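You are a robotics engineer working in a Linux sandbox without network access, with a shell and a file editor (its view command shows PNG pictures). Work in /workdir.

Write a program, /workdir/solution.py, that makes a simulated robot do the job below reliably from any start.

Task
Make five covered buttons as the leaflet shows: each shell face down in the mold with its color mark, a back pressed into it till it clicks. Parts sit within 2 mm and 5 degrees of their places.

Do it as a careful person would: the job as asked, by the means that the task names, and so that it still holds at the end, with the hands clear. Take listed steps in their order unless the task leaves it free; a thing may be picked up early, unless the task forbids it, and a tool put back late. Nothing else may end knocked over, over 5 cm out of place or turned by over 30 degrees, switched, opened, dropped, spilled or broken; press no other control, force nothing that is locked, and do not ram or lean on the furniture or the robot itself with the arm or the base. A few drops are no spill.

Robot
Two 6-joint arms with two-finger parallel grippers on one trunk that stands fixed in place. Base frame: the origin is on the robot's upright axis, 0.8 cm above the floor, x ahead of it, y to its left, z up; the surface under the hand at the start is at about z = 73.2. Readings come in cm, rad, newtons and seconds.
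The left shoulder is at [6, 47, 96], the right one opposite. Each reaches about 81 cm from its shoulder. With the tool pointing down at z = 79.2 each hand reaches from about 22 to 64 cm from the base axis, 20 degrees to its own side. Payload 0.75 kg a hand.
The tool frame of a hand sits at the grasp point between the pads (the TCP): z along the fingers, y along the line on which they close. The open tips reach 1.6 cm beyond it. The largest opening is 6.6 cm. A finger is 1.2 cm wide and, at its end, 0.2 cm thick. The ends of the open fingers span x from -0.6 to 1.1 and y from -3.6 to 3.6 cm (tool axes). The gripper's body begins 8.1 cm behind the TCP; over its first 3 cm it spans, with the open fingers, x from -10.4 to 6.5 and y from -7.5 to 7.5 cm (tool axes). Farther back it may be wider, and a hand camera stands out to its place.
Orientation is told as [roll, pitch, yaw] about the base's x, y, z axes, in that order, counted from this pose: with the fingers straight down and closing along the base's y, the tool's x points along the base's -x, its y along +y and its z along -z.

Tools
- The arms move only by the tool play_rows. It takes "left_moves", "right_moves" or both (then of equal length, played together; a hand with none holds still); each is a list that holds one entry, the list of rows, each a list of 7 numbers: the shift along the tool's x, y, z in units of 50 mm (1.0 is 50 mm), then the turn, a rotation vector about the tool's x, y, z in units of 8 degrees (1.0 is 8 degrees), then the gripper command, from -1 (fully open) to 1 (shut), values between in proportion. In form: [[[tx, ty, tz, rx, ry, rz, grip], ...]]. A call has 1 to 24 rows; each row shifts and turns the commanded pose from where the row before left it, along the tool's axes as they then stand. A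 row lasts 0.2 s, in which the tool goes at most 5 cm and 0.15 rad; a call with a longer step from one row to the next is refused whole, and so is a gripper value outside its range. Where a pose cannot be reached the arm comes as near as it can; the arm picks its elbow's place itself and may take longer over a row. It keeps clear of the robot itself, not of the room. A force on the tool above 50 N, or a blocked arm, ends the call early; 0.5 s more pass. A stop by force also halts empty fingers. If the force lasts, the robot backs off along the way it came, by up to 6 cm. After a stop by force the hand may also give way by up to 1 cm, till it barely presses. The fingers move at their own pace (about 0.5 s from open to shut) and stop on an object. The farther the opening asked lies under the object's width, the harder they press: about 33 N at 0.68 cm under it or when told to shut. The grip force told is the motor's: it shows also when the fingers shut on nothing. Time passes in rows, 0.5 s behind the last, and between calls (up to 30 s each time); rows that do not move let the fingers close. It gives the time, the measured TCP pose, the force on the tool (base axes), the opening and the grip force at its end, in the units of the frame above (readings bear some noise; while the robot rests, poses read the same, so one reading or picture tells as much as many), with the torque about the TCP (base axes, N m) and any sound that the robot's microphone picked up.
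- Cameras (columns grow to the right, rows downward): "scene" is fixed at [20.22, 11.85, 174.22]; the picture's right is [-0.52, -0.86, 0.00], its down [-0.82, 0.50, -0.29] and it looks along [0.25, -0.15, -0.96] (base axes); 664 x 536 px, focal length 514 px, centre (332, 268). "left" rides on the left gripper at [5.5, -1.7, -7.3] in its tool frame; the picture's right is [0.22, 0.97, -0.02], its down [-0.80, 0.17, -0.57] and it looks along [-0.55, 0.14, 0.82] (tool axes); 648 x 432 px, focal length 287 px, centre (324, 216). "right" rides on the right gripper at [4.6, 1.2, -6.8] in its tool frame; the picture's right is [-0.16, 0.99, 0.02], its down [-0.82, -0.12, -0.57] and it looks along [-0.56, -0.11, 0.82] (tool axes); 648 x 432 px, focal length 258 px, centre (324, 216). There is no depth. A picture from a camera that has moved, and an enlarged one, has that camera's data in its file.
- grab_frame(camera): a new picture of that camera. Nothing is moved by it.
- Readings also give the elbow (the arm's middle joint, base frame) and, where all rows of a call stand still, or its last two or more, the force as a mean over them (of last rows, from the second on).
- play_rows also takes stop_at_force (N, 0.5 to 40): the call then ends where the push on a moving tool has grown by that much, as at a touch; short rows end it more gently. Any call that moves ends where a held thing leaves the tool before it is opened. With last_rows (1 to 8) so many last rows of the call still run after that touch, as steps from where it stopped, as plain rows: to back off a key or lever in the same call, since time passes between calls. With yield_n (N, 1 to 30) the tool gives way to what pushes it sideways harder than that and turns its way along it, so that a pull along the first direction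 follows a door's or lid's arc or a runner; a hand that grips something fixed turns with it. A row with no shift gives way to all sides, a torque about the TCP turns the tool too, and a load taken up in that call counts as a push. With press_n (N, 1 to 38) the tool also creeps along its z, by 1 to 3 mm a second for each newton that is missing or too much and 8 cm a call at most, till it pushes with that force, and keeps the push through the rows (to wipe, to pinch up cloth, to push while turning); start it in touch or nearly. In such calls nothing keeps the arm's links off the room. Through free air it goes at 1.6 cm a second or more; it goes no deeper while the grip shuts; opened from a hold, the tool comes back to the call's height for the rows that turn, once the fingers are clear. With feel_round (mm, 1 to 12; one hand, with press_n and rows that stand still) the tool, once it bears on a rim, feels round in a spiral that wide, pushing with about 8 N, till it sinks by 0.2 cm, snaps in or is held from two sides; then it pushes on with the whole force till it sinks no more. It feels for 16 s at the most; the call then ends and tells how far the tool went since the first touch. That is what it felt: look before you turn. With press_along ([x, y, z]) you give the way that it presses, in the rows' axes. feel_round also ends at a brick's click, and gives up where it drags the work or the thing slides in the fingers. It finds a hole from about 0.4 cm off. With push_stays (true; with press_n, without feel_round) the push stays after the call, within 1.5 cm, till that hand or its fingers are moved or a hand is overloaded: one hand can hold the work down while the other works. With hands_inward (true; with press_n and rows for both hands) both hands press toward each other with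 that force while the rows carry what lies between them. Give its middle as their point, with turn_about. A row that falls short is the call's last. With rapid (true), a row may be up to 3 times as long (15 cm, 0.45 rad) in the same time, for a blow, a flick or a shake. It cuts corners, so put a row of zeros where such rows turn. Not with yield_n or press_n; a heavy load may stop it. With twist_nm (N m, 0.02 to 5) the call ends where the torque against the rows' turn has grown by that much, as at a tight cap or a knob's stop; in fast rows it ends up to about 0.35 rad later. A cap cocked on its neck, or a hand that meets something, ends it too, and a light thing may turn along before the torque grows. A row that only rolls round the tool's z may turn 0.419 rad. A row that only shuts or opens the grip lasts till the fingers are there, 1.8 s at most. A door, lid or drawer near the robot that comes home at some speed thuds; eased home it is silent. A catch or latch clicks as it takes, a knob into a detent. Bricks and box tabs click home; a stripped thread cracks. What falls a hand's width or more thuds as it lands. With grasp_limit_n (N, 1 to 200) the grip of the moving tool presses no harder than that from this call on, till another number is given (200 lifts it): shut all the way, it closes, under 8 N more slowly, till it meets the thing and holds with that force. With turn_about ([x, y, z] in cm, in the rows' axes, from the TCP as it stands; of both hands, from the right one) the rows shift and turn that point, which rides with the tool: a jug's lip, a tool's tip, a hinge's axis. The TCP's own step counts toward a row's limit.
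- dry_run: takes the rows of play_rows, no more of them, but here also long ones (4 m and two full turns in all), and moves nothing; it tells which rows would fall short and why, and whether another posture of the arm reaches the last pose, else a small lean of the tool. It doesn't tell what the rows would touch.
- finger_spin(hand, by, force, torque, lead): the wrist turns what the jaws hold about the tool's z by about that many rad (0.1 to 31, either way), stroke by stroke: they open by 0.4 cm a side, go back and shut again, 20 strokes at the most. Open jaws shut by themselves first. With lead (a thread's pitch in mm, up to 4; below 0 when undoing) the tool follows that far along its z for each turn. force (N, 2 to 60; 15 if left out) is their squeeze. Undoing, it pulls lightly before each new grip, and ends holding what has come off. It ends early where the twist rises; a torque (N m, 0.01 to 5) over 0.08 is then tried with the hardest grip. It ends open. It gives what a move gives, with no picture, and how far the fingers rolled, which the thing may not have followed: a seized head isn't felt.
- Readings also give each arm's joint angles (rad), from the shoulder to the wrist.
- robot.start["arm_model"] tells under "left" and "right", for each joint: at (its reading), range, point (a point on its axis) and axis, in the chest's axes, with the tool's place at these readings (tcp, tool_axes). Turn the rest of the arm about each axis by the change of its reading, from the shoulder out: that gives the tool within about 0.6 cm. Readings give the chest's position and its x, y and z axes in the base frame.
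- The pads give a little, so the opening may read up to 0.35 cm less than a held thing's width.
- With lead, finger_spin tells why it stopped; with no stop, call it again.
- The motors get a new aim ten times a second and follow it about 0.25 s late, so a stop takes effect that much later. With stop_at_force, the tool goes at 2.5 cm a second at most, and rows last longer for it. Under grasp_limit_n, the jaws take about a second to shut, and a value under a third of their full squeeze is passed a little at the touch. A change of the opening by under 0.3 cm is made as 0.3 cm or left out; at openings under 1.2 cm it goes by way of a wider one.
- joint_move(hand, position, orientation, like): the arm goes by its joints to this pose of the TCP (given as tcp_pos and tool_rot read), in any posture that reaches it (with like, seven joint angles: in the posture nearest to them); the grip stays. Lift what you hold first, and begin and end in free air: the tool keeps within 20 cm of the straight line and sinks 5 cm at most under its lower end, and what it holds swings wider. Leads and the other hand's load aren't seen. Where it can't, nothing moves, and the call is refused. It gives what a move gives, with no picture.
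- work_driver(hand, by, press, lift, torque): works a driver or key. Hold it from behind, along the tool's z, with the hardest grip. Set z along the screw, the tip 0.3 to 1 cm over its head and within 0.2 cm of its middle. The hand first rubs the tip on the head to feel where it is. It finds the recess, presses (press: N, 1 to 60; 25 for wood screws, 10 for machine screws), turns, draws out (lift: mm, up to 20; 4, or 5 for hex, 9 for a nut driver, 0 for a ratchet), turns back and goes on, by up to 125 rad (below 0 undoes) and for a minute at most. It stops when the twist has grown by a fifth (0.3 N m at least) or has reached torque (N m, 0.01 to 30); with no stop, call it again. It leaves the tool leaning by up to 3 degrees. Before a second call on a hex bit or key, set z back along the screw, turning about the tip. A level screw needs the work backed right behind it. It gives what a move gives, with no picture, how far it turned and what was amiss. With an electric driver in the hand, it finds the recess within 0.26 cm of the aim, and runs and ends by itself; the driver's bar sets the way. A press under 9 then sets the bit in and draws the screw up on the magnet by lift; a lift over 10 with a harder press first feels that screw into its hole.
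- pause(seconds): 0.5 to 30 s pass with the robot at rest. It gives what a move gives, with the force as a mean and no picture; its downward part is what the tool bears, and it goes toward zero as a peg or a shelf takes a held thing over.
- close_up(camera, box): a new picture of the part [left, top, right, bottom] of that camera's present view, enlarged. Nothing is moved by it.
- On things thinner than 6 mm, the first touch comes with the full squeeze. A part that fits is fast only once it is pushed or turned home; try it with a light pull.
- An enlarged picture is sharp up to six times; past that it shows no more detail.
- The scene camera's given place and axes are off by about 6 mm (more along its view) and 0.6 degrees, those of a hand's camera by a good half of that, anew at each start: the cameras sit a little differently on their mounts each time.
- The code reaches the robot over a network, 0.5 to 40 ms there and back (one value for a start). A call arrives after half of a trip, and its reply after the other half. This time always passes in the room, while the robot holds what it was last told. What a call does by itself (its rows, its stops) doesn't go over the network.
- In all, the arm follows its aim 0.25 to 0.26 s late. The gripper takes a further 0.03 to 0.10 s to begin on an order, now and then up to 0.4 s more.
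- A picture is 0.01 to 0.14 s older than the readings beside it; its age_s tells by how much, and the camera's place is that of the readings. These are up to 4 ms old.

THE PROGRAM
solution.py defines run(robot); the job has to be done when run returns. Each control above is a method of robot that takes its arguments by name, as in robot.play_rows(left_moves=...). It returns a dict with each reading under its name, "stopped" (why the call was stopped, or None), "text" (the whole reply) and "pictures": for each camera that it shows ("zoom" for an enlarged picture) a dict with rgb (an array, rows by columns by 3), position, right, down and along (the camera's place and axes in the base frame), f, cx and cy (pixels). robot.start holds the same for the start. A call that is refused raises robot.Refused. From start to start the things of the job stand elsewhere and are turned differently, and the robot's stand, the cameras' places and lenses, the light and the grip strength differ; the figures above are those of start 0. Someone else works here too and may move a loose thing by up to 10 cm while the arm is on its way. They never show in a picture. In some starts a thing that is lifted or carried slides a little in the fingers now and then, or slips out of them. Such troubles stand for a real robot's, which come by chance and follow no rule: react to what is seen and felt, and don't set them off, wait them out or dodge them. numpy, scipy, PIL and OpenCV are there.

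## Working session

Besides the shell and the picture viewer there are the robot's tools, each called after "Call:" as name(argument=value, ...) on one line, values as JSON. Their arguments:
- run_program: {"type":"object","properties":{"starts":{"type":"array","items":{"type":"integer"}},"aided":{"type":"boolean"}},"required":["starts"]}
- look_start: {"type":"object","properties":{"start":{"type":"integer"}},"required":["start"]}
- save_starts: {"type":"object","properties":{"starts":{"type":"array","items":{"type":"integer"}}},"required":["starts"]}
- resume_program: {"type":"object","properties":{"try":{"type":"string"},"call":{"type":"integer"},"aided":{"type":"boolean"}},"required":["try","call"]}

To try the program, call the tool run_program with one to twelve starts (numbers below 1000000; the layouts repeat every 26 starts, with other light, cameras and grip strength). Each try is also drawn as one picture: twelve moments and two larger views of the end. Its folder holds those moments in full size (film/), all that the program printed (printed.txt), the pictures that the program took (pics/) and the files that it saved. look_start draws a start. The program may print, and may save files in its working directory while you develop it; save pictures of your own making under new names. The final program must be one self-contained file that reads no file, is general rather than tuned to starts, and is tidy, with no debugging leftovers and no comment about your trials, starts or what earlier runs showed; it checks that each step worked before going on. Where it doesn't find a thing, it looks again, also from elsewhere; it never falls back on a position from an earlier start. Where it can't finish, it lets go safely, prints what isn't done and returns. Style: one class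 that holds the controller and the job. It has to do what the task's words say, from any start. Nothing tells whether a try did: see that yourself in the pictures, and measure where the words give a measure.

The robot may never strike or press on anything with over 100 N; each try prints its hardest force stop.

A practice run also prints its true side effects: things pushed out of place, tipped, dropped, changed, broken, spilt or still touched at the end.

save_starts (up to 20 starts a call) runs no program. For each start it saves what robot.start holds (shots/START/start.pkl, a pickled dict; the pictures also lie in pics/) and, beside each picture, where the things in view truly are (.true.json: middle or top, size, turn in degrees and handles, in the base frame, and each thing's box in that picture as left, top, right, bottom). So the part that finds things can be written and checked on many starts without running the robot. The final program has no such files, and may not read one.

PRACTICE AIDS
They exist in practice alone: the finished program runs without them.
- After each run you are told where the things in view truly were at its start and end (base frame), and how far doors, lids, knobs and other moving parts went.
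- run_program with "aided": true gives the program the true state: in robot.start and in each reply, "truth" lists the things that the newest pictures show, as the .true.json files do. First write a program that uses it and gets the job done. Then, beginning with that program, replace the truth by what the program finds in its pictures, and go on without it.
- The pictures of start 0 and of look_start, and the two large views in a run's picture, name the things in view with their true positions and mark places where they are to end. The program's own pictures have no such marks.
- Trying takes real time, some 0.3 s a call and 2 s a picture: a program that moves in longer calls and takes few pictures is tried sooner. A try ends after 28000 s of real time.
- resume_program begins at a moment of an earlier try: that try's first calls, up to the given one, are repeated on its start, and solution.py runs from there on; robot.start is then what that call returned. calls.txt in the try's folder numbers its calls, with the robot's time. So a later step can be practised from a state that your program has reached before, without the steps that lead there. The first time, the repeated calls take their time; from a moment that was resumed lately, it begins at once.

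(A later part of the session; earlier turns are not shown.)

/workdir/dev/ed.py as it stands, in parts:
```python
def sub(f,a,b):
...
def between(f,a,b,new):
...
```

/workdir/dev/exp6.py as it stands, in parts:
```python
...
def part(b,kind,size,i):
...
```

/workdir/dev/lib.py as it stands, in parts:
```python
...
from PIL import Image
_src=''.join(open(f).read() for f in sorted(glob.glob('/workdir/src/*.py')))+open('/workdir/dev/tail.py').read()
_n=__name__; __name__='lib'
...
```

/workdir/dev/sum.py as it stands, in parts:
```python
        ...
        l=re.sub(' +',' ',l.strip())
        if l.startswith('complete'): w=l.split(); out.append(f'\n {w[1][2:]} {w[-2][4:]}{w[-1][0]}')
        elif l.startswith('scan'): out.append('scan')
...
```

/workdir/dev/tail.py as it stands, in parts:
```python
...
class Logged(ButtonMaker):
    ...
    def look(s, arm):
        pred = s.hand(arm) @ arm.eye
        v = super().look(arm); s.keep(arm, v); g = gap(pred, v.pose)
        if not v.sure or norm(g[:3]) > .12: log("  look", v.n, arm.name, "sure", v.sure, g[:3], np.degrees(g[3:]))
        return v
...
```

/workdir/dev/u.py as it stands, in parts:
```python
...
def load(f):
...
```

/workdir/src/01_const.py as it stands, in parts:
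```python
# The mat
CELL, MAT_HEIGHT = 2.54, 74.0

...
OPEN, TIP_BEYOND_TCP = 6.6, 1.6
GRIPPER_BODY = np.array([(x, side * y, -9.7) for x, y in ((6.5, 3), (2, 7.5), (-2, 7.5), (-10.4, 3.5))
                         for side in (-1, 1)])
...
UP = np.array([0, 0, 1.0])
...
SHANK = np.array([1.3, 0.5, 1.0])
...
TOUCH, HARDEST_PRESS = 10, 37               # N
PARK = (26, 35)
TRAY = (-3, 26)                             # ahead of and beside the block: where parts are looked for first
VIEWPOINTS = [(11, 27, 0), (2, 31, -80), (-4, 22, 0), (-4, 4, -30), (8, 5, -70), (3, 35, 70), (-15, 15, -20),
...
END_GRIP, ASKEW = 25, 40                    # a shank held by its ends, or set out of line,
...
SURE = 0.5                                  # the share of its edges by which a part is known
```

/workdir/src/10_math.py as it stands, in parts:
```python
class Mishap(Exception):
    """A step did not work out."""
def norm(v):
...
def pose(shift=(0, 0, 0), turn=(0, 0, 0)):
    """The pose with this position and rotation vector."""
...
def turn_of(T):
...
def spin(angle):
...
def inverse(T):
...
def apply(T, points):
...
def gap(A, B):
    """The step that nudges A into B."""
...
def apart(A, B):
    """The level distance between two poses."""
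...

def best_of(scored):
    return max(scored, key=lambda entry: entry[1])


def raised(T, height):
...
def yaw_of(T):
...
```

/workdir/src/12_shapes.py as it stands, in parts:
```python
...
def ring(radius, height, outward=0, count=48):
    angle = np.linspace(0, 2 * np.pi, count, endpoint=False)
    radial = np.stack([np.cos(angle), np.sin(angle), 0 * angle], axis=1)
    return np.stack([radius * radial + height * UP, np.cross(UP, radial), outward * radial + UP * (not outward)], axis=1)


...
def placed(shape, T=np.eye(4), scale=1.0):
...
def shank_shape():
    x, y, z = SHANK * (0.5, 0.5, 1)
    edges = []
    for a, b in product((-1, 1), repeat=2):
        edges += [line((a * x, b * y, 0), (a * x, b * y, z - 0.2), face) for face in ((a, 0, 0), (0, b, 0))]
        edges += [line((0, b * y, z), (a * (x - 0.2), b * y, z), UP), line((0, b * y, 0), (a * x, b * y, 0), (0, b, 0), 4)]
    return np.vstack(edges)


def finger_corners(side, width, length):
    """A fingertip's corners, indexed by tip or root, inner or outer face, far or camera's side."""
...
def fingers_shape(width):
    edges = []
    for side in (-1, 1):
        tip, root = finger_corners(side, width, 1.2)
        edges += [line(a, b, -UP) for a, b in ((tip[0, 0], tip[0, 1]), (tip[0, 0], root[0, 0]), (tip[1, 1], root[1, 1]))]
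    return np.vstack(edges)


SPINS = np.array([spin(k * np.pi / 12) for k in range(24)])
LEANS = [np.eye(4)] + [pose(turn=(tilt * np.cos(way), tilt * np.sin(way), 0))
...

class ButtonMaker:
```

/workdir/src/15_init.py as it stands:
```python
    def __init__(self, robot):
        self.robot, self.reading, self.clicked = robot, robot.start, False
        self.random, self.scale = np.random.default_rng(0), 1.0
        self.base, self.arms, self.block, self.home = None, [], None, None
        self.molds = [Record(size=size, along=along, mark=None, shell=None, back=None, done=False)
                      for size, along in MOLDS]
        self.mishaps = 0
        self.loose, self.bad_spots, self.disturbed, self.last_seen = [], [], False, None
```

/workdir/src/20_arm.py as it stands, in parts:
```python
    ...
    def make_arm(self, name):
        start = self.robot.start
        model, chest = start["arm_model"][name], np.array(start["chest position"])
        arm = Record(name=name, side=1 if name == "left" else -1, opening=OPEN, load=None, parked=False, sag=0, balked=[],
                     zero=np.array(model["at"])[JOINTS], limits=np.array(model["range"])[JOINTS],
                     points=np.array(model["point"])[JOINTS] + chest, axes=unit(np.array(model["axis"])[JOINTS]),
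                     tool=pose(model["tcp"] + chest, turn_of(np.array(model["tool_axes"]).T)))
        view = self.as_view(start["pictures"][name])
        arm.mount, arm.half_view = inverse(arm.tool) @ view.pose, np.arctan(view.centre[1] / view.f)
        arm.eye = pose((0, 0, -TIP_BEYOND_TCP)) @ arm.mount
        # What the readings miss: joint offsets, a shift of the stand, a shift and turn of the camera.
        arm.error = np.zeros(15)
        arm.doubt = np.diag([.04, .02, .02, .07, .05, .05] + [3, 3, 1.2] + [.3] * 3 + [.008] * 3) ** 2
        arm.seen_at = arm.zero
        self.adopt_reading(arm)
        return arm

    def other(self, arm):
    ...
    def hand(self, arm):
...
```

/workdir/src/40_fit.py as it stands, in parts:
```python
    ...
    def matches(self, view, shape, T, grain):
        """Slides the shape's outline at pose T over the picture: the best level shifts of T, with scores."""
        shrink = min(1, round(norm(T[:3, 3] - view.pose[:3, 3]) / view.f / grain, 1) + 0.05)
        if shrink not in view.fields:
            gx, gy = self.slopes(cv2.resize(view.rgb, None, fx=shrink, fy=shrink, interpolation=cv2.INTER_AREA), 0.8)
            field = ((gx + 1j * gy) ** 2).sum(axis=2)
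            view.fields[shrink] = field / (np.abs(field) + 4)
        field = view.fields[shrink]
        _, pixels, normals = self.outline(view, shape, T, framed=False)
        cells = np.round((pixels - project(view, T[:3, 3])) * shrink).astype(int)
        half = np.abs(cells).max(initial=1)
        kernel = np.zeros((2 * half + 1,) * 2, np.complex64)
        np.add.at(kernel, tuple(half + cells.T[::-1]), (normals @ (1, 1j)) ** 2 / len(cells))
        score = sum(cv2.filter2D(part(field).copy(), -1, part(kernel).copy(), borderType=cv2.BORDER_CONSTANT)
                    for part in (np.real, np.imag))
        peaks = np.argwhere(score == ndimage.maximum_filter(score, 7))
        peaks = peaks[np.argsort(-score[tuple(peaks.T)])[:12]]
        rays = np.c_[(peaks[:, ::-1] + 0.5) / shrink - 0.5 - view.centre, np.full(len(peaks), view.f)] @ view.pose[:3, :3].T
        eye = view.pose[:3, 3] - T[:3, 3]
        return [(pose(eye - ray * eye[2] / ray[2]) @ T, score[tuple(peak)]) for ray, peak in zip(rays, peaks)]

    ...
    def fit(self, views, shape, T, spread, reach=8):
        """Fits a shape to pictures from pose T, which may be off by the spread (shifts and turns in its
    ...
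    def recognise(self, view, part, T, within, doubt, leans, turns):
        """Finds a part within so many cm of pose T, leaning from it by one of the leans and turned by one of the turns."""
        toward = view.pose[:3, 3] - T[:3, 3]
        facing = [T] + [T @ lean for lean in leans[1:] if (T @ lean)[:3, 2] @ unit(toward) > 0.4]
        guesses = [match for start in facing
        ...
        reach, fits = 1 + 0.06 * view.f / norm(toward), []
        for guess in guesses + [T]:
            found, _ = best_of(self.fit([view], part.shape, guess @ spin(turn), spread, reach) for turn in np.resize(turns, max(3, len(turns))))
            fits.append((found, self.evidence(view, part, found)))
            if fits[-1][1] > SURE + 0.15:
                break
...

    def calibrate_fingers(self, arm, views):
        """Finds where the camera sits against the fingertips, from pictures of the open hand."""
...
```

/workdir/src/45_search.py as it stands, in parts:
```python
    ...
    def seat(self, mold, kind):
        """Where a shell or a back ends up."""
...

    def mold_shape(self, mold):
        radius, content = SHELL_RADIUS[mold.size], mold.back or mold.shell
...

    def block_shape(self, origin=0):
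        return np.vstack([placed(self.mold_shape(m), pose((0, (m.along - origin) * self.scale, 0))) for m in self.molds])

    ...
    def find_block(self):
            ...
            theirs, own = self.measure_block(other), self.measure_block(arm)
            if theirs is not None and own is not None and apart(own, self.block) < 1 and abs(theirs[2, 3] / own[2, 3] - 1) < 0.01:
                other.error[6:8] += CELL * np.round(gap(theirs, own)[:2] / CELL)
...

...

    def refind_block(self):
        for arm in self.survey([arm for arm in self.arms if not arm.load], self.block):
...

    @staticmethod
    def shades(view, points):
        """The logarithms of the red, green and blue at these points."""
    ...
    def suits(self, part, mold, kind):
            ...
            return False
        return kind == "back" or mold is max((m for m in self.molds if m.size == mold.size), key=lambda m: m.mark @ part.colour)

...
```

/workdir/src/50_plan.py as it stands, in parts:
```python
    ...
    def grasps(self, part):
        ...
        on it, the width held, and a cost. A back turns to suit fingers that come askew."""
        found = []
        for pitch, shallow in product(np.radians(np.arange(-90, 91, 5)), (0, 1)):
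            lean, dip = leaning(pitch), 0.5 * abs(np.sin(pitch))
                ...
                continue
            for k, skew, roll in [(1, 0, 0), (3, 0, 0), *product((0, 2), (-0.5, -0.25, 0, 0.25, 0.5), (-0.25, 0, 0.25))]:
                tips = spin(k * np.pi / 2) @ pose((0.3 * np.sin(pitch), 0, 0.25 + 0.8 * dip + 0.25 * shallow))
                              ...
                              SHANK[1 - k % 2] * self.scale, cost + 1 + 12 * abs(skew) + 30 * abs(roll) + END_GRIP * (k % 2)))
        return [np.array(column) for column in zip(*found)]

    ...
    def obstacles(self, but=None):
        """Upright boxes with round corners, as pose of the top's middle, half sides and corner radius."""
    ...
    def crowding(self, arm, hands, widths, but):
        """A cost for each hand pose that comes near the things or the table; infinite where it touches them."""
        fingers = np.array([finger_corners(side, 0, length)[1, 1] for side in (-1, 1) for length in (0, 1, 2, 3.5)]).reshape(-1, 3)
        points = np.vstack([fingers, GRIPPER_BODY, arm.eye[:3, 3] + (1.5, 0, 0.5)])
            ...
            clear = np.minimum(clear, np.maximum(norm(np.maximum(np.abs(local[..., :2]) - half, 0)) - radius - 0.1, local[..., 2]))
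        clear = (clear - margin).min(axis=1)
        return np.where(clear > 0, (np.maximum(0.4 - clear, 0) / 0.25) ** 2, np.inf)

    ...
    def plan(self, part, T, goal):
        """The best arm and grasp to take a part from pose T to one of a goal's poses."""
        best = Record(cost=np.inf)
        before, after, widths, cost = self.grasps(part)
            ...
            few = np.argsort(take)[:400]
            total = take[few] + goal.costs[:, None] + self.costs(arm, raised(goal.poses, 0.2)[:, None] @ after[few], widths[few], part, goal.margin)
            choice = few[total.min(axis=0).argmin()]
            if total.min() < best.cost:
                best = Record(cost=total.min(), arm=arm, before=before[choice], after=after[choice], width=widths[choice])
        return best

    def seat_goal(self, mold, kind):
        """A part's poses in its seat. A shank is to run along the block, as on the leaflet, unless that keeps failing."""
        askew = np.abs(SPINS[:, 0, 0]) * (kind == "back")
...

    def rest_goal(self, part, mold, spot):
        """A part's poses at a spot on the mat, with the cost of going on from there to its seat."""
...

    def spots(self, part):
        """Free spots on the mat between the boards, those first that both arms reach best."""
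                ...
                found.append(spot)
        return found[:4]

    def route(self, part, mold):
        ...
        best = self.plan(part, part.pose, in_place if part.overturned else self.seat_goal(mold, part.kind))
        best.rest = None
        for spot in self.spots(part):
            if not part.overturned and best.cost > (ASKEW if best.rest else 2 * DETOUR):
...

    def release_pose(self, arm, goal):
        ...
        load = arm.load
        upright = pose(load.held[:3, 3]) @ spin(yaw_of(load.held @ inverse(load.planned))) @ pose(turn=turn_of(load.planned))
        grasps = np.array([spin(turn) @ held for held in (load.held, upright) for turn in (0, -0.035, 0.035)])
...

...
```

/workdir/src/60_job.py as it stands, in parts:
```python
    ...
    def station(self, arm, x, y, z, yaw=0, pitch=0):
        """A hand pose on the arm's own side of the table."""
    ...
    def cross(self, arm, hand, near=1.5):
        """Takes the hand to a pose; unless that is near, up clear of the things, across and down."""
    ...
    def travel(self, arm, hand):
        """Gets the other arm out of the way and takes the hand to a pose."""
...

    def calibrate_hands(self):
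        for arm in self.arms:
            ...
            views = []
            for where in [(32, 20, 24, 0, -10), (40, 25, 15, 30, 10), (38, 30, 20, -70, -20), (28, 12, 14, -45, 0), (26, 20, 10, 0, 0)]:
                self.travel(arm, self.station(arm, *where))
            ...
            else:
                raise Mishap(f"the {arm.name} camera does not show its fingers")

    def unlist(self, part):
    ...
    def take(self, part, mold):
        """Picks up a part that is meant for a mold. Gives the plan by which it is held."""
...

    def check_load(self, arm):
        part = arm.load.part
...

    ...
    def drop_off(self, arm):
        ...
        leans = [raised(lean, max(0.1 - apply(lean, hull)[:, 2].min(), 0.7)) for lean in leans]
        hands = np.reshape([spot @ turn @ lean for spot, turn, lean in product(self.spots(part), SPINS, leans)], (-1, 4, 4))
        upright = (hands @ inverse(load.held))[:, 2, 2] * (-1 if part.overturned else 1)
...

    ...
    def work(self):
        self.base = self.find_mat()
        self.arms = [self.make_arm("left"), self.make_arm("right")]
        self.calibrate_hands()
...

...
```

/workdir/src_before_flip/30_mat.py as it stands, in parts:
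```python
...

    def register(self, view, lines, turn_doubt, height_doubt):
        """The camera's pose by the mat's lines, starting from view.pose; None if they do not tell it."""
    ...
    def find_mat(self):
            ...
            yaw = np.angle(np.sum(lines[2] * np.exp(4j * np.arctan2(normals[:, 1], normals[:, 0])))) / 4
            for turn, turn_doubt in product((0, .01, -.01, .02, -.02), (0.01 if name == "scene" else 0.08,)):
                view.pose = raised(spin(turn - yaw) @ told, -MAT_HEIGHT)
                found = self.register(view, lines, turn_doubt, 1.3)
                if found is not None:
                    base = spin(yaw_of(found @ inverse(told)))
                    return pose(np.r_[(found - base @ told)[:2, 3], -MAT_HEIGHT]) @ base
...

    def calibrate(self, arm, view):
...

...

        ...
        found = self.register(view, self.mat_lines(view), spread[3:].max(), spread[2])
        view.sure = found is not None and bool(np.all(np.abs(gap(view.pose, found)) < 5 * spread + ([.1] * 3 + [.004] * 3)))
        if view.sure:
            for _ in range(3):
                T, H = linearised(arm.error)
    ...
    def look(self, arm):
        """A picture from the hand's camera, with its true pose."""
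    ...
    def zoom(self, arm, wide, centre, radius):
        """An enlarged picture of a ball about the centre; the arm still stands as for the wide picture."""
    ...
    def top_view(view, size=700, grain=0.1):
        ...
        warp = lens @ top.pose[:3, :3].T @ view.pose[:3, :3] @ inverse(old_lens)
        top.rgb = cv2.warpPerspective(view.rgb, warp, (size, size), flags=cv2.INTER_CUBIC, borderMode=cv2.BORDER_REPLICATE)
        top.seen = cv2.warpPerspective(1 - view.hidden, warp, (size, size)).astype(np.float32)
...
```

```bash
cd /workdir/dev && python3 - <<'E'
from ed import *
def line(f,start,new):
    p='/workdir/src/'+f; L=open(p).read().split('\n'); I=[i for i,l in enumerate(L) if l.strip().startswith(start)]
    assert len(I)==1,(f,start,len(I)); L[I[0]]=new.strip('\n'); open(p,'w').write('\n'.join(L))
def doc(f,name,text):
    p='/workdir/src/'+f; L=open(p).read().split('\n'); I=[i for i,l in enumerate(L) if l.strip().startswith(f'def {name}(')]
    assert len(I)==1,(f,name); l=L[I[0]]; L.insert(I[0]+1,' '*(len(l)-len(l.lstrip())+4)+f'"""{text}"""'); open(p,'w').write('\n'.join(L))
line('12_shapes.py','return np.stack([radius * radial + height','''
    face = outward * radial + UP * (not outward)
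    return np.stack([radius * radial + height * UP, np.cross(UP, radial), face], axis=1)''')
doc('12_shapes.py','ring','A circular edge that shows from above, from outside (outward 1) or from inside (-1).')
line('12_shapes.py','edges += [line((0, b * y, z)','''
        edges.append(line((0, b * y, z), (a * (x - 0.2), b * y, z), UP))
        edges.append(line((0, b * y, 0), (a * x, b * y, 0), (0, b, 0), 4))''')
line('12_shapes.py','edges += [line(a, b, -UP)','''
        edges += [line(tip[0, 0], tip[0, 1], -UP), line(tip[0, 0], root[0, 0], -UP), line(tip[1, 1], root[1, 1], -UP)]''')
line('20_arm.py','arm = Record(name=name','''
        arm = Record(name=name, side=1 if name == "left" else -1,
                     opening=OPEN, load=None, parked=False, sag=0, balked=[],''')
doc('20_arm.py','make_arm',"An arm's kinematic model, its camera's mount and its state.")
line('30_mat.py','view.sure = found','''
        allowed = 5 * spread + ([.1] * 3 + [.004] * 3)''')
sub('src/30_mat.py','        if view.sure:\n','        if found is not None and np.all(np.abs(gap(view.pose, found)) < allowed):\n')
line('30_mat.py','top.rgb = cv2','''
        top.rgb = cv2.warpPerspective(view.rgb, warp, (size, size), None, cv2.INTER_CUBIC, cv2.BORDER_REPLICATE)''')
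sub('src/30_mat.py','    def register(self, view,','    @staticmethod\n    def register(view,')
between('src/30_mat.py','            for turn, turn_doubt in product','                if found is not None:\n                    base','''            for turn in (0, .01, -.01, .02, -.02):
                view.pose = raised(spin(turn - yaw) @ told, -MAT_HEIGHT)
                found = self.register(view, lines, 0.01 if name == "scene" else 0.08, 1.3)
''')
line('40_fit.py','rays = np.c_[(peaks','''
        pixels = (peaks[:, ::-1] + 0.5) / shrink - 0.5
        rays = np.c_[pixels - view.centre, np.full(len(peaks), view.f)] @ view.pose[:3, :3].T''')
line('40_fit.py','"""Finds a part within so many','''
        """Finds a part within so many cm of pose T, leaning from it by one of the leans and turned by one
        of the turns. Gives its pose and the evidence for it."""''')
line('40_fit.py','found, _ = best_of(self.fit([view], part.shape, guess','''
            found, _ = best_of(self.fit([view], part.shape, guess @ spin(turn), spread, reach)
                               for turn in np.resize(turns, max(3, len(turns))))''')
line('45_search.py','return np.vstack([placed(self.mold_shape(m)','''
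        return np.vstack([placed(self.mold_shape(mold), pose((0, (mold.along - origin) * self.scale, 0)))
                          for mold in self.molds])''')
line('45_search.py','if theirs is not None and own','''
            if theirs is None or own is None:
                continue
            if apart(own, self.block) < 1 and abs(theirs[2, 3] / own[2, 3] - 1) < 0.01:''')
line('45_search.py','return kind == "back" or mold is max','''
        alike = [other for other in self.molds if other.size == mold.size]
        return kind == "back" or mold is max(alike, key=lambda other: other.mark @ part.colour)''')
doc('45_search.py','suits','Whether a part belongs in a mold by its size and, for a shell, by the colour of the mark.')
doc('45_search.py','mold_shape','The edges of a mold with what it now holds.')
doc('45_search.py','refind_block','Looks for the block with a free hand after it has been moved.')
between('src/50_plan.py','            for k, skew, roll in','        return [np.array(column)','''            by_sides = product((0, 2), (-0.5, -0.25, 0, 0.25, 0.5), (-0.25, 0, 0.25))
            for quarter, skew, roll in [(1, 0, 0), (3, 0, 0), *by_sides]:
                tips = spin(quarter * np.pi / 2) @ pose((0.3 * np.sin(pitch), 0, 0.25 + 0.8 * dip + 0.25 * shallow))
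                found.append((tips @ spin(skew) @ pose(turn=(roll, 0, 0)) @ lean, tips @ lean,
                              SHANK[1 - quarter % 2] * self.scale,
                              cost + 1 + 12 * abs(skew) + 30 * abs(roll) + END_GRIP * (quarter % 2)))
''')
between('src/50_plan.py','        fingers = np.array([finger_corners','        clear = (clear - margin)','''        fingers = [finger_corners(side, 0, length)[1, 1] for side in (-1, 1) for length in (0, 1, 2, 3.5)]
        points = np.vstack(fingers + [GRIPPER_BODY, arm.eye[:3, 3] + (1.5, 0, 0.5)])
        spread = np.outer(np.sign(points[:, 1]) * (points[:, 2] > -5), (0, 0.5, 0))
        margin = np.where(points[:, 2] > -5, 0, 1.3)
        points = points + spread * (widths + 0.8)[:, None, None]
        points = points @ hands[:, :3, :3].transpose(0, 2, 1) + hands[:, None, :3, 3]
        clear = points[..., 2]
        for T, half, radius in self.obstacles(but):
            clear = np.minimum(clear, np.maximum(beside(points, T, half, radius) - 0.1, points[..., 2] - T[2, 3]))
''')
sub('src/10_math.py','''def best_of''','''def beside(points, T, half, radius):
    """The level distance of points from an upright box at pose T with these half sides and round corners."""
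    return norm(np.maximum(np.abs(apply(inverse(T), points)[..., :2]) - half, 0)) - radius


def best_of''')
doc('50_plan.py','costs','Strain and crowding together, for any array of hand poses.')
line('50_plan.py','total = take[few] +','''
            releases = raised(goal.poses, 0.2)[:, None] @ after[few]
            total = take[few] + goal.costs[:, None] + self.costs(arm, releases, widths[few], part, goal.margin)''')
line('50_plan.py','best = Record(cost=total.min()','''
                best = Record(cost=total.min(), arm=arm, before=before[choice], after=after[choice],
                              width=widths[choice], rest=None)''')
sub('src/50_plan.py','best = Record(cost=np.inf)','best = Record(cost=np.inf, rest=None)')
sub('src/50_plan.py','        best.rest = None\n','')
between('src/50_plan.py','''        """A part's poses in its seat.''','    def rest_goal','''        """A part's poses in its seat. A shank is to run along the block, as on the leaflet, if at all possible."""
        askew = np.abs(SPINS[:, 0, 0]) * (kind == "back")
        costs = ASKEW * (askew > 0.01) * (self.mishaps < 5) + 5 * askew
        return Record(poses=self.seat(mold, kind) @ SPINS, costs=costs, margin=0.04 if kind == "shell" else 0.08)

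''')
between('src/50_plan.py','''        found = []
        for x, y in sorted''','        return found[:4]','''        found, obstacles, grid = [], self.obstacles(part), product(range(29, 58, 2), range(-12, 13, 3))
        for x, y in sorted(grid, key=lambda at: np.hypot(at[0], 50 + abs(at[1]))):
            spot = pose(apply(self.base, (x, y, MAT_HEIGHT)))
            ahead, aside, _ = apply(inverse(self.home), spot[:3, 3])
            clear = all(beside(spot[:3, 3], *obstacle) > part.radius + 3 for obstacle in obstacles)
            if clear and (ahead < -13 or abs(aside) < 10) and all(apart(spot, T) > 5 for T in found + self.bad_spots):
                found.append(spot)
''')
line('50_plan.py','upright = pose(load.held','''
        twist = spin(yaw_of(load.held @ inverse(load.planned)))
        upright = pose(load.held[:3, 3], turn_of(twist @ load.planned))''')
between('src/60_job.py','            for where in [(32','            else:\n                raise Mishap(f"the {arm.name} camera','''            for where in CALIBRATION_STATIONS:
                self.travel(arm, self.station(arm, *where))
                views.append(self.look(arm))
                if len(views) > 3:
                    close = self.zoom(arm, views[-1], self.hand(arm)[:3, 3], 4)
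                    if self.calibrate_fingers(arm, views + [close]) > SURE:
                        break
''')
sub('src/01_const.py','''PARK = (26, 35)
''','''PARK = (26, 35)                             # ahead of and beside the robot
CALIBRATION_STATIONS = [(32, 20, 24, 0, -10), (40, 25, 15, 30, 10), (38, 30, 20, -70, -20), (28, 12, 14, -45, 0),
                        (26, 20, 10, 0, 0)]
''')
sub('src/01_const.py','''# The mat
''','''# The mat: the size of its cells, and its rough height, which the cameras refine
''')
line('60_job.py','hands = np.reshape([spot','''
        hands = [spot @ turn @ lean for spot, turn, lean in product(self.spots(part), SPINS, leans)]
        hands = np.reshape(hands, (-1, 4, 4))''')
doc('60_job.py','calibrate_hands',"Learns each arm's errors from a few looks at the mat, and where its fingertips are.")
doc('60_job.py','check_load','Notes where the held part now is, and makes sure that it is still there.')
doc('60_job.py','work','Gets its bearings, then makes the buttons.')
doc('60_job.py','lose','Marks a part as one to be looked for.')
doc('20_arm.py','adopt_reading','After a stop the commanded pose is the measured one.')
doc('20_arm.py','room','How far the joints are from their limits.')
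sub('src/15_init.py','''class ButtonMaker:
''','''class ButtonMaker:
    """Controls the two arms, finds the things with the hands' cameras, and does the job."""

''')
sub('src/12_shapes.py','''SPINS = np''','''# Turns about the vertical, and tilts away from it, that are tried in planning and in recognising.
SPINS = np''')
sub('dev/tail.py','''v = super().look(arm); s.keep''','''e = arm.doubt; v = super().look(arm); v.sure = arm.doubt is not e; s.keep''')
s=open('sum.py').read().replace("if l.startswith('complete'): w=l.split(); out","if l.startswith('complete') and out and out[-1].startswith('\\n'): out.pop()\n        if l.startswith('complete'): w=l.split(); out"); open('sum.py','w').write(s)
E
cd ..; grep -n '.\{121,\}' src/*.py; grep -n "sure\b" src/*.py; sed -n '/def calibrate(self/,/def look/p' src/30_mat.py | tail -18; cat src/01_const.py; sed -n '/def fetchable/,$p' src/60_job.py
```

```text
src/20_arm.py:73:    def pressure(self, arm):
src/20_arm.py:214:            if near or count == tries or miss[2] < 0 and self.pressure(arm) > TOUCH:
src/60_job.py:107:        """Notes where the held part now is, and makes sure that it is still there."""
src/60_job.py:227:                    if stopped or heard or self.pressure(arm) > HARDEST_PRESS or apart(hand, self.hand(arm)) > 0.45:
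        def linearised(error):
            others = [camera(error + 1e-4 * e) for e in np.eye(15)]
            T = camera(error)
            return T, np.array([gap(T, other) for other in others]).T / 1e-4

        view.pose, H = linearised(before)
        noise = np.diag([.01] * 3 + [.0006] * 3) ** 2
        spread = np.sqrt(np.diag(H @ doubt @ H.T + noise))
        found = self.register(view, self.mat_lines(view), spread[3:].max(), spread[2])
        allowed = 5 * spread + ([.1] * 3 + [.004] * 3)
        if found is not None and np.all(np.abs(gap(view.pose, found)) < allowed):
            for _ in range(3):
                T, H = linearised(arm.error)
                gain = doubt @ H.T @ inverse(H @ doubt @ H.T + noise)
                arm.error = before + gain @ (gap(T, found) + H @ (arm.error - before))
            arm.doubt, arm.seen_at, view.pose = doubt - gain @ H @ doubt, q, found

    def look(self, arm):
# The mat: the size of its cells, and its rough height, which the cameras refine
CELL, MAT_HEIGHT = 2.54, 74.0

# The robot
JOINTS = [0, 1, 3, 4, 5, 6]                 # the third of the seven readings is a fixed joint
FINE_JOINTS = [1, 3, 4]                     # shoulder and wrist make the last millimetres
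LAG_RISING = np.array([.003, .007, .006, .003, .006, .005])         # command minus angle, by friction
LAG_FALLING = np.array([-.003, -.023, -.005, -.003, -.008, -.005])
STIFFNESS = np.array([270, 270, 270, 70, 70, 70]) * 100.0           # N cm / rad
OPEN, TIP_BEYOND_TCP = 6.6, 1.6
GRIPPER_BODY = np.array([(x, side * y, -9.7) for x, y in ((6.5, 3), (2, 7.5), (-2, 7.5), (-10.4, 3.5))
                         for side in (-1, 1)])
WRIST = np.array([0, 0, -21.6])
TRUNK_FRONT = 16.5
DOWN = np.diag([-1.0, 1, -1, 1])
UP = np.array([0, 0, 1.0])

# The things at scale 1. Each has its origin in the middle of its rim's top; a back's x runs along its shank.
SHELL_RADIUS = {"small": 1.45, "medium": 1.9, "large": 2.4}
MOLDS = [("small", 11.2), ("medium", 6.2), ("large", 0.0), ("medium", -6.2), ("small", -11.2)]
MOLD_TOP, MOLD_DEPTH, MOLD_WALL, SHELL_HEIGHT, SHELL_DEPTH, DISC_HEIGHT = 2.9, 0.7, 0.456, 1.1, 0.35, 0.3
DOME_FOOT = 0.62                            # the height of an overturned shell's outline
SHANK = np.array([1.3, 0.5, 1.0])
MARK = np.array([-4.15, 0, -0.7])           # a colour mark, from its mold
BLOCK_MIDDLE, BLOCK_HALF = np.array([-0.9, 0, -0.7]), np.array([4.5, 14.05])

# Working
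CLEAR_HEIGHT = 6.6                          # the fingertips cross the table this high
PACE = 3.5                                  # cm a row
PATIENCE = 600                              # seconds for one part
TOUCH, HARDEST_PRESS = 10, 37               # N
PARK = (26, 35)                             # ahead of and beside the robot
CALIBRATION_STATIONS = [(32, 20, 24, 0, -10), (40, 25, 15, 30, 10), (38, 30, 20, -70, -20), (28, 12, 14, -45, 0),
                        (26, 20, 10, 0, 0)]
TRAY = (-3, 26)                             # ahead of and beside the block: where parts are looked for first
VIEWPOINTS = [(11, 27, 0), (2, 31, -80), (-4, 22, 0), (-4, 4, -30), (8, 5, -70), (3, 35, 70), (-15, 15, -20),
              (19, 30, 0)]                  # and where else, with the camera's yaw
DETOUR = 4                                  # planning costs: a stop on the mat,
END_GRIP, ASKEW = 25, 40                    # a shank held by its ends, or set out of line,
BALKED = 10                                 # and a posture in which a step has failed
SURE = 0.5                                  # the share of its edges by which a part is known
    def fetchable(self, mold, kind):
        """The loose part for a mold. Those of its kind whose place is not known are looked for first."""
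        def suitable():
            return [part for part in self.loose if self.suits(part, mold, kind)]

        if self.last_seen is not None or not suitable():
            tray = self.home @ pose((TRAY[0], TRAY[1] * (1 if kind == "shell" else -1), 0))
            for count, arm in enumerate(self.survey(self.arms, tray if self.last_seen is None else self.last_seen)):
                self.scan(arm, kind)
                if not self.missing(kind) or suitable() and count >= (2 if self.last_seen is None else 7):
                    break
            self.last_seen = None
        if not suitable():
            self.disturbed = True
            raise Mishap(f"a {mold.size} {kind} is not to be found")
        return min(suitable(), key=lambda part: apart(part.pose, self.block))

    def complete(self, mold, kind):
        """Brings the shell or the back into a mold, by as many moves as it takes."""
        part, self.mishaps, began = None, 0, self.reading["t"]
        while not getattr(mold, kind):
            if self.mishaps > 15 or self.reading["t"] > began + PATIENCE:
                raise Mishap(f"a {mold.size} {kind} does not get to its seat")
            try:
                for arm in self.arms:
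                    if arm.load:
                        self.drop_off(arm)
                if not any(other is part for other in self.loose):
                    part = self.fetchable(mold, kind)
                plan = self.take(part, mold)
                if part.overturned:
                    self.drop_off(plan.arm)
                elif plan.rest:
                    self.set_down(plan.arm, plan.rest)
                else:
                    self.install(plan.arm, mold)
            except (Mishap, self.robot.Refused) as mishap:
                self.mishaps += 1
                print("Trying again:", mishap)

    def work(self):
        """Gets its bearings, then makes the buttons."""
        self.base = self.find_mat()
        self.arms = [self.make_arm("left"), self.make_arm("right")]
        self.calibrate_hands()
        self.find_block()
        steps = list(product(SHELL_RADIUS, ("shell", "back")))      # the leaflet's order, from small to large
        for size, kind in 2 * steps:                                # a second round for what is left
            for mold in self.molds:
                if mold.size == size and (kind == "shell" or mold.shell):
                    self.attempt(self.complete, mold, kind)

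    def attempt(self, step, *arguments):
        try:
            step(*arguments)
        except (Mishap, self.robot.Refused) as mishap:
            print("Giving up:", mishap)

    def finish(self):
        """Puts down what is still held, takes the hands clear and tells what is not done."""
        for arm in self.arms:
            if arm.load:
                self.attempt(self.drop_off, arm)
        for arm in self.arms:
            self.attempt(self.park, arm)
        for mold in self.molds:
            if not mold.back:
                print(f"Not done: a {mold.size} button lacks its {'back' if mold.shell else 'shell and its back'}.")
            elif not mold.done:
                print(f"Not done: a {mold.size} button has clicked, but was not seen to sit in its mold.")
        if all(mold.done for mold in self.molds):
            print("All five buttons are made.")Traceback (most recent call last):
  File "<stdin>", line 128, in <module>
  File "/workdir/dev/ed.py", line 2, in sub
    f='/workdir/'+f; s=open(f).read(); assert s.count(a)==1,(f,a,s.count(a)); open(f,'w').write(s.replace(a,b))
                                              ^^^^^^^^^^^^^
AssertionError: ('/workdir/src/15_init.py', 'class ButtonMaker:\n', 0)
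```

```bash
cd /workdir && ls src dev && tail -n 25 src/12_shapes.py && grep -n "SPINS" src/*.py && cat dev/tail.py | head -80
```

```text
dev:
base0.py
base1.py
build.sh
dv.py
ed.py
exp1.py
exp2.py
exp3.py
exp4.py
exp5.py
exp6.py
fing.py
fing2.py
flip.py
full.py
geo.py
grid.py
inject.py
kin.py
lab.py
lib.py
loc5.py
mont.py
over.py
peek.py
presses.py
s.sh
seg.sh
steps.py
stub.py
sum.py
survey.py
t1.py
t2.py
t3.py
t4.py
t5.py
t6.py
t_blk.py
t_blk2.py
t_blk3.py
t_cand.py
t_cand2.py
t_cand3.py
t_held.py
t_ink.py
t_over.py
t_over2.py
tail.py
u.py
v1.py
v2.py
v3.py
v4.py

src:
00_head.py
01_const.py
10_math.py
12_shapes.py
15_init.py
20_arm.py
30_mat.py
40_fit.py
45_search.py
50_plan.py
60_job.py
90_run.py
    return np.vstack(edges)


def finger_corners(side, width, length):
    """A fingertip's corners, indexed by tip or root, inner or outer face, far or camera's side."""
    tip = np.array([[(x, side * (width / 2 + y), 0) for x in (-0.5, 0.5)] for y in (0, 0.14)])
    taper = np.array([[(x, side * y, -1) for x in (-0.37, 0.19)] for y in (0.1, 0.44)])
    return np.stack([tip, tip + length * taper])


def fingers_shape(width):
    edges = []
    for side in (-1, 1):
        tip, root = finger_corners(side, width, 1.2)
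        edges += [line(tip[0, 0], tip[0, 1], -UP), line(tip[0, 0], root[0, 0], -UP), line(tip[1, 1], root[1, 1], -UP)]
    return np.vstack(edges)


SPINS = np.array([spin(k * np.pi / 12) for k in range(24)])
LEANS = [np.eye(4)] + [pose(turn=(tilt * np.cos(way), tilt * np.sin(way), 0))
                       for tilt, count in ((0.3, 6), (0.55, 12), (0.75, 14), (0.93, 16))
                       for way in np.arange(count) * 2 * np.pi / count]


class ButtonMaker:
src/12_shapes.py:81:SPINS = np.array([spin(k * np.pi / 12) for k in range(24)])
src/50_plan.py:18:                found += [(turn @ held, turn @ held, 2 * part.radius, cost) for turn in SPINS]
src/50_plan.py:90:        askew = np.abs(SPINS[:, 0, 0]) * (kind == "back")
src/50_plan.py:92:        return Record(poses=self.seat(mold, kind) @ SPINS, costs=costs, margin=0.04 if kind == "shell" else 0.08)
src/50_plan.py:96:        poses, onward = raised(spot, part.foot) @ SPINS[::2], self.seat_goal(mold, part.kind)
src/60_job.py:166:        hands = [spot @ turn @ lean for spot, turn, lean in product(self.spots(part), SPINS, leans)]


import pickle, time, traceback
np.set_printoptions(precision=2, suppress=True, linewidth=170)
_f = open("log.txt", "w") if __name__ != "lib" else None
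def log(*a):
    if _f is None: return print(*a)
    _f.write(" ".join(f"{x:.2f}" if isinstance(x, (float, np.floating)) else str(x) for x in a) + "\n"); _f.flush()
def ori(p, yaw=0, pitch=0, roll=0):
    return pose(p) @ spin(np.radians(yaw)) @ pose(turn=(0, -np.radians(pitch), 0)) @ pose(turn=(np.radians(roll), 0, 0)) @ DOWN
def show(T): return f"{T[:3,3]} yaw {np.degrees(yaw_of(T)):.1f} tilt {np.degrees(tilt_of(T)):.1f}"
class Tap:
    def __init__(s, robot): s._r = robot; s.n = 0; s.start = robot.start; s.Refused = robot.Refused; s.truth = robot.start.get("truth")
    def __getattr__(s, name):
        def f(**k):
            r = getattr(s._r, name)(**k); s.n += 1
            s.truth = r.get("truth", s.truth)
            extra = [l for l in r["text"].split("\n") if name == "play_rows" and l.split(":")[0] not in s.start and "allow" not in l and "mean force" not in l and "stops so far" not in l]
            if r["stopped"] or extra: log("  !! call", s.n, r["stopped"], [e for e in extra if e != r["stopped"]])
            return r
        return f
class Logged(ButtonMaker):
    def __init__(s, robot):
        s.views = {}
        super().__init__(Tap(robot))
    def keep(s, arm, v):
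        v.n = s.robot.n
        s.views[v.n] = dict(pose=v.pose.copy(), f=v.f, centre=v.centre, arm=arm.name, width=s.width(arm), eye=arm.eye.copy(), truth=s.robot.truth)
    def look(s, arm):
        pred = s.hand(arm) @ arm.eye
        v = super().look(arm); s.keep(arm, v); g = gap(pred, v.pose)
        if not v.sure or norm(g[:3]) > .12: log("  look", v.n, arm.name, "sure", v.sure, g[:3], np.degrees(g[3:]))
        return v
    def zoom(s, arm, wide, c, r):
        v = super().zoom(arm, wide, c, r)
        s.keep(arm, v)
        return v
    def dump(s): pickle.dump(dict(views=s.views, base=s.base, arms=s.arms, start={k: v for k, v in s.robot.start.items()}), open("views.pkl", "wb"))
```

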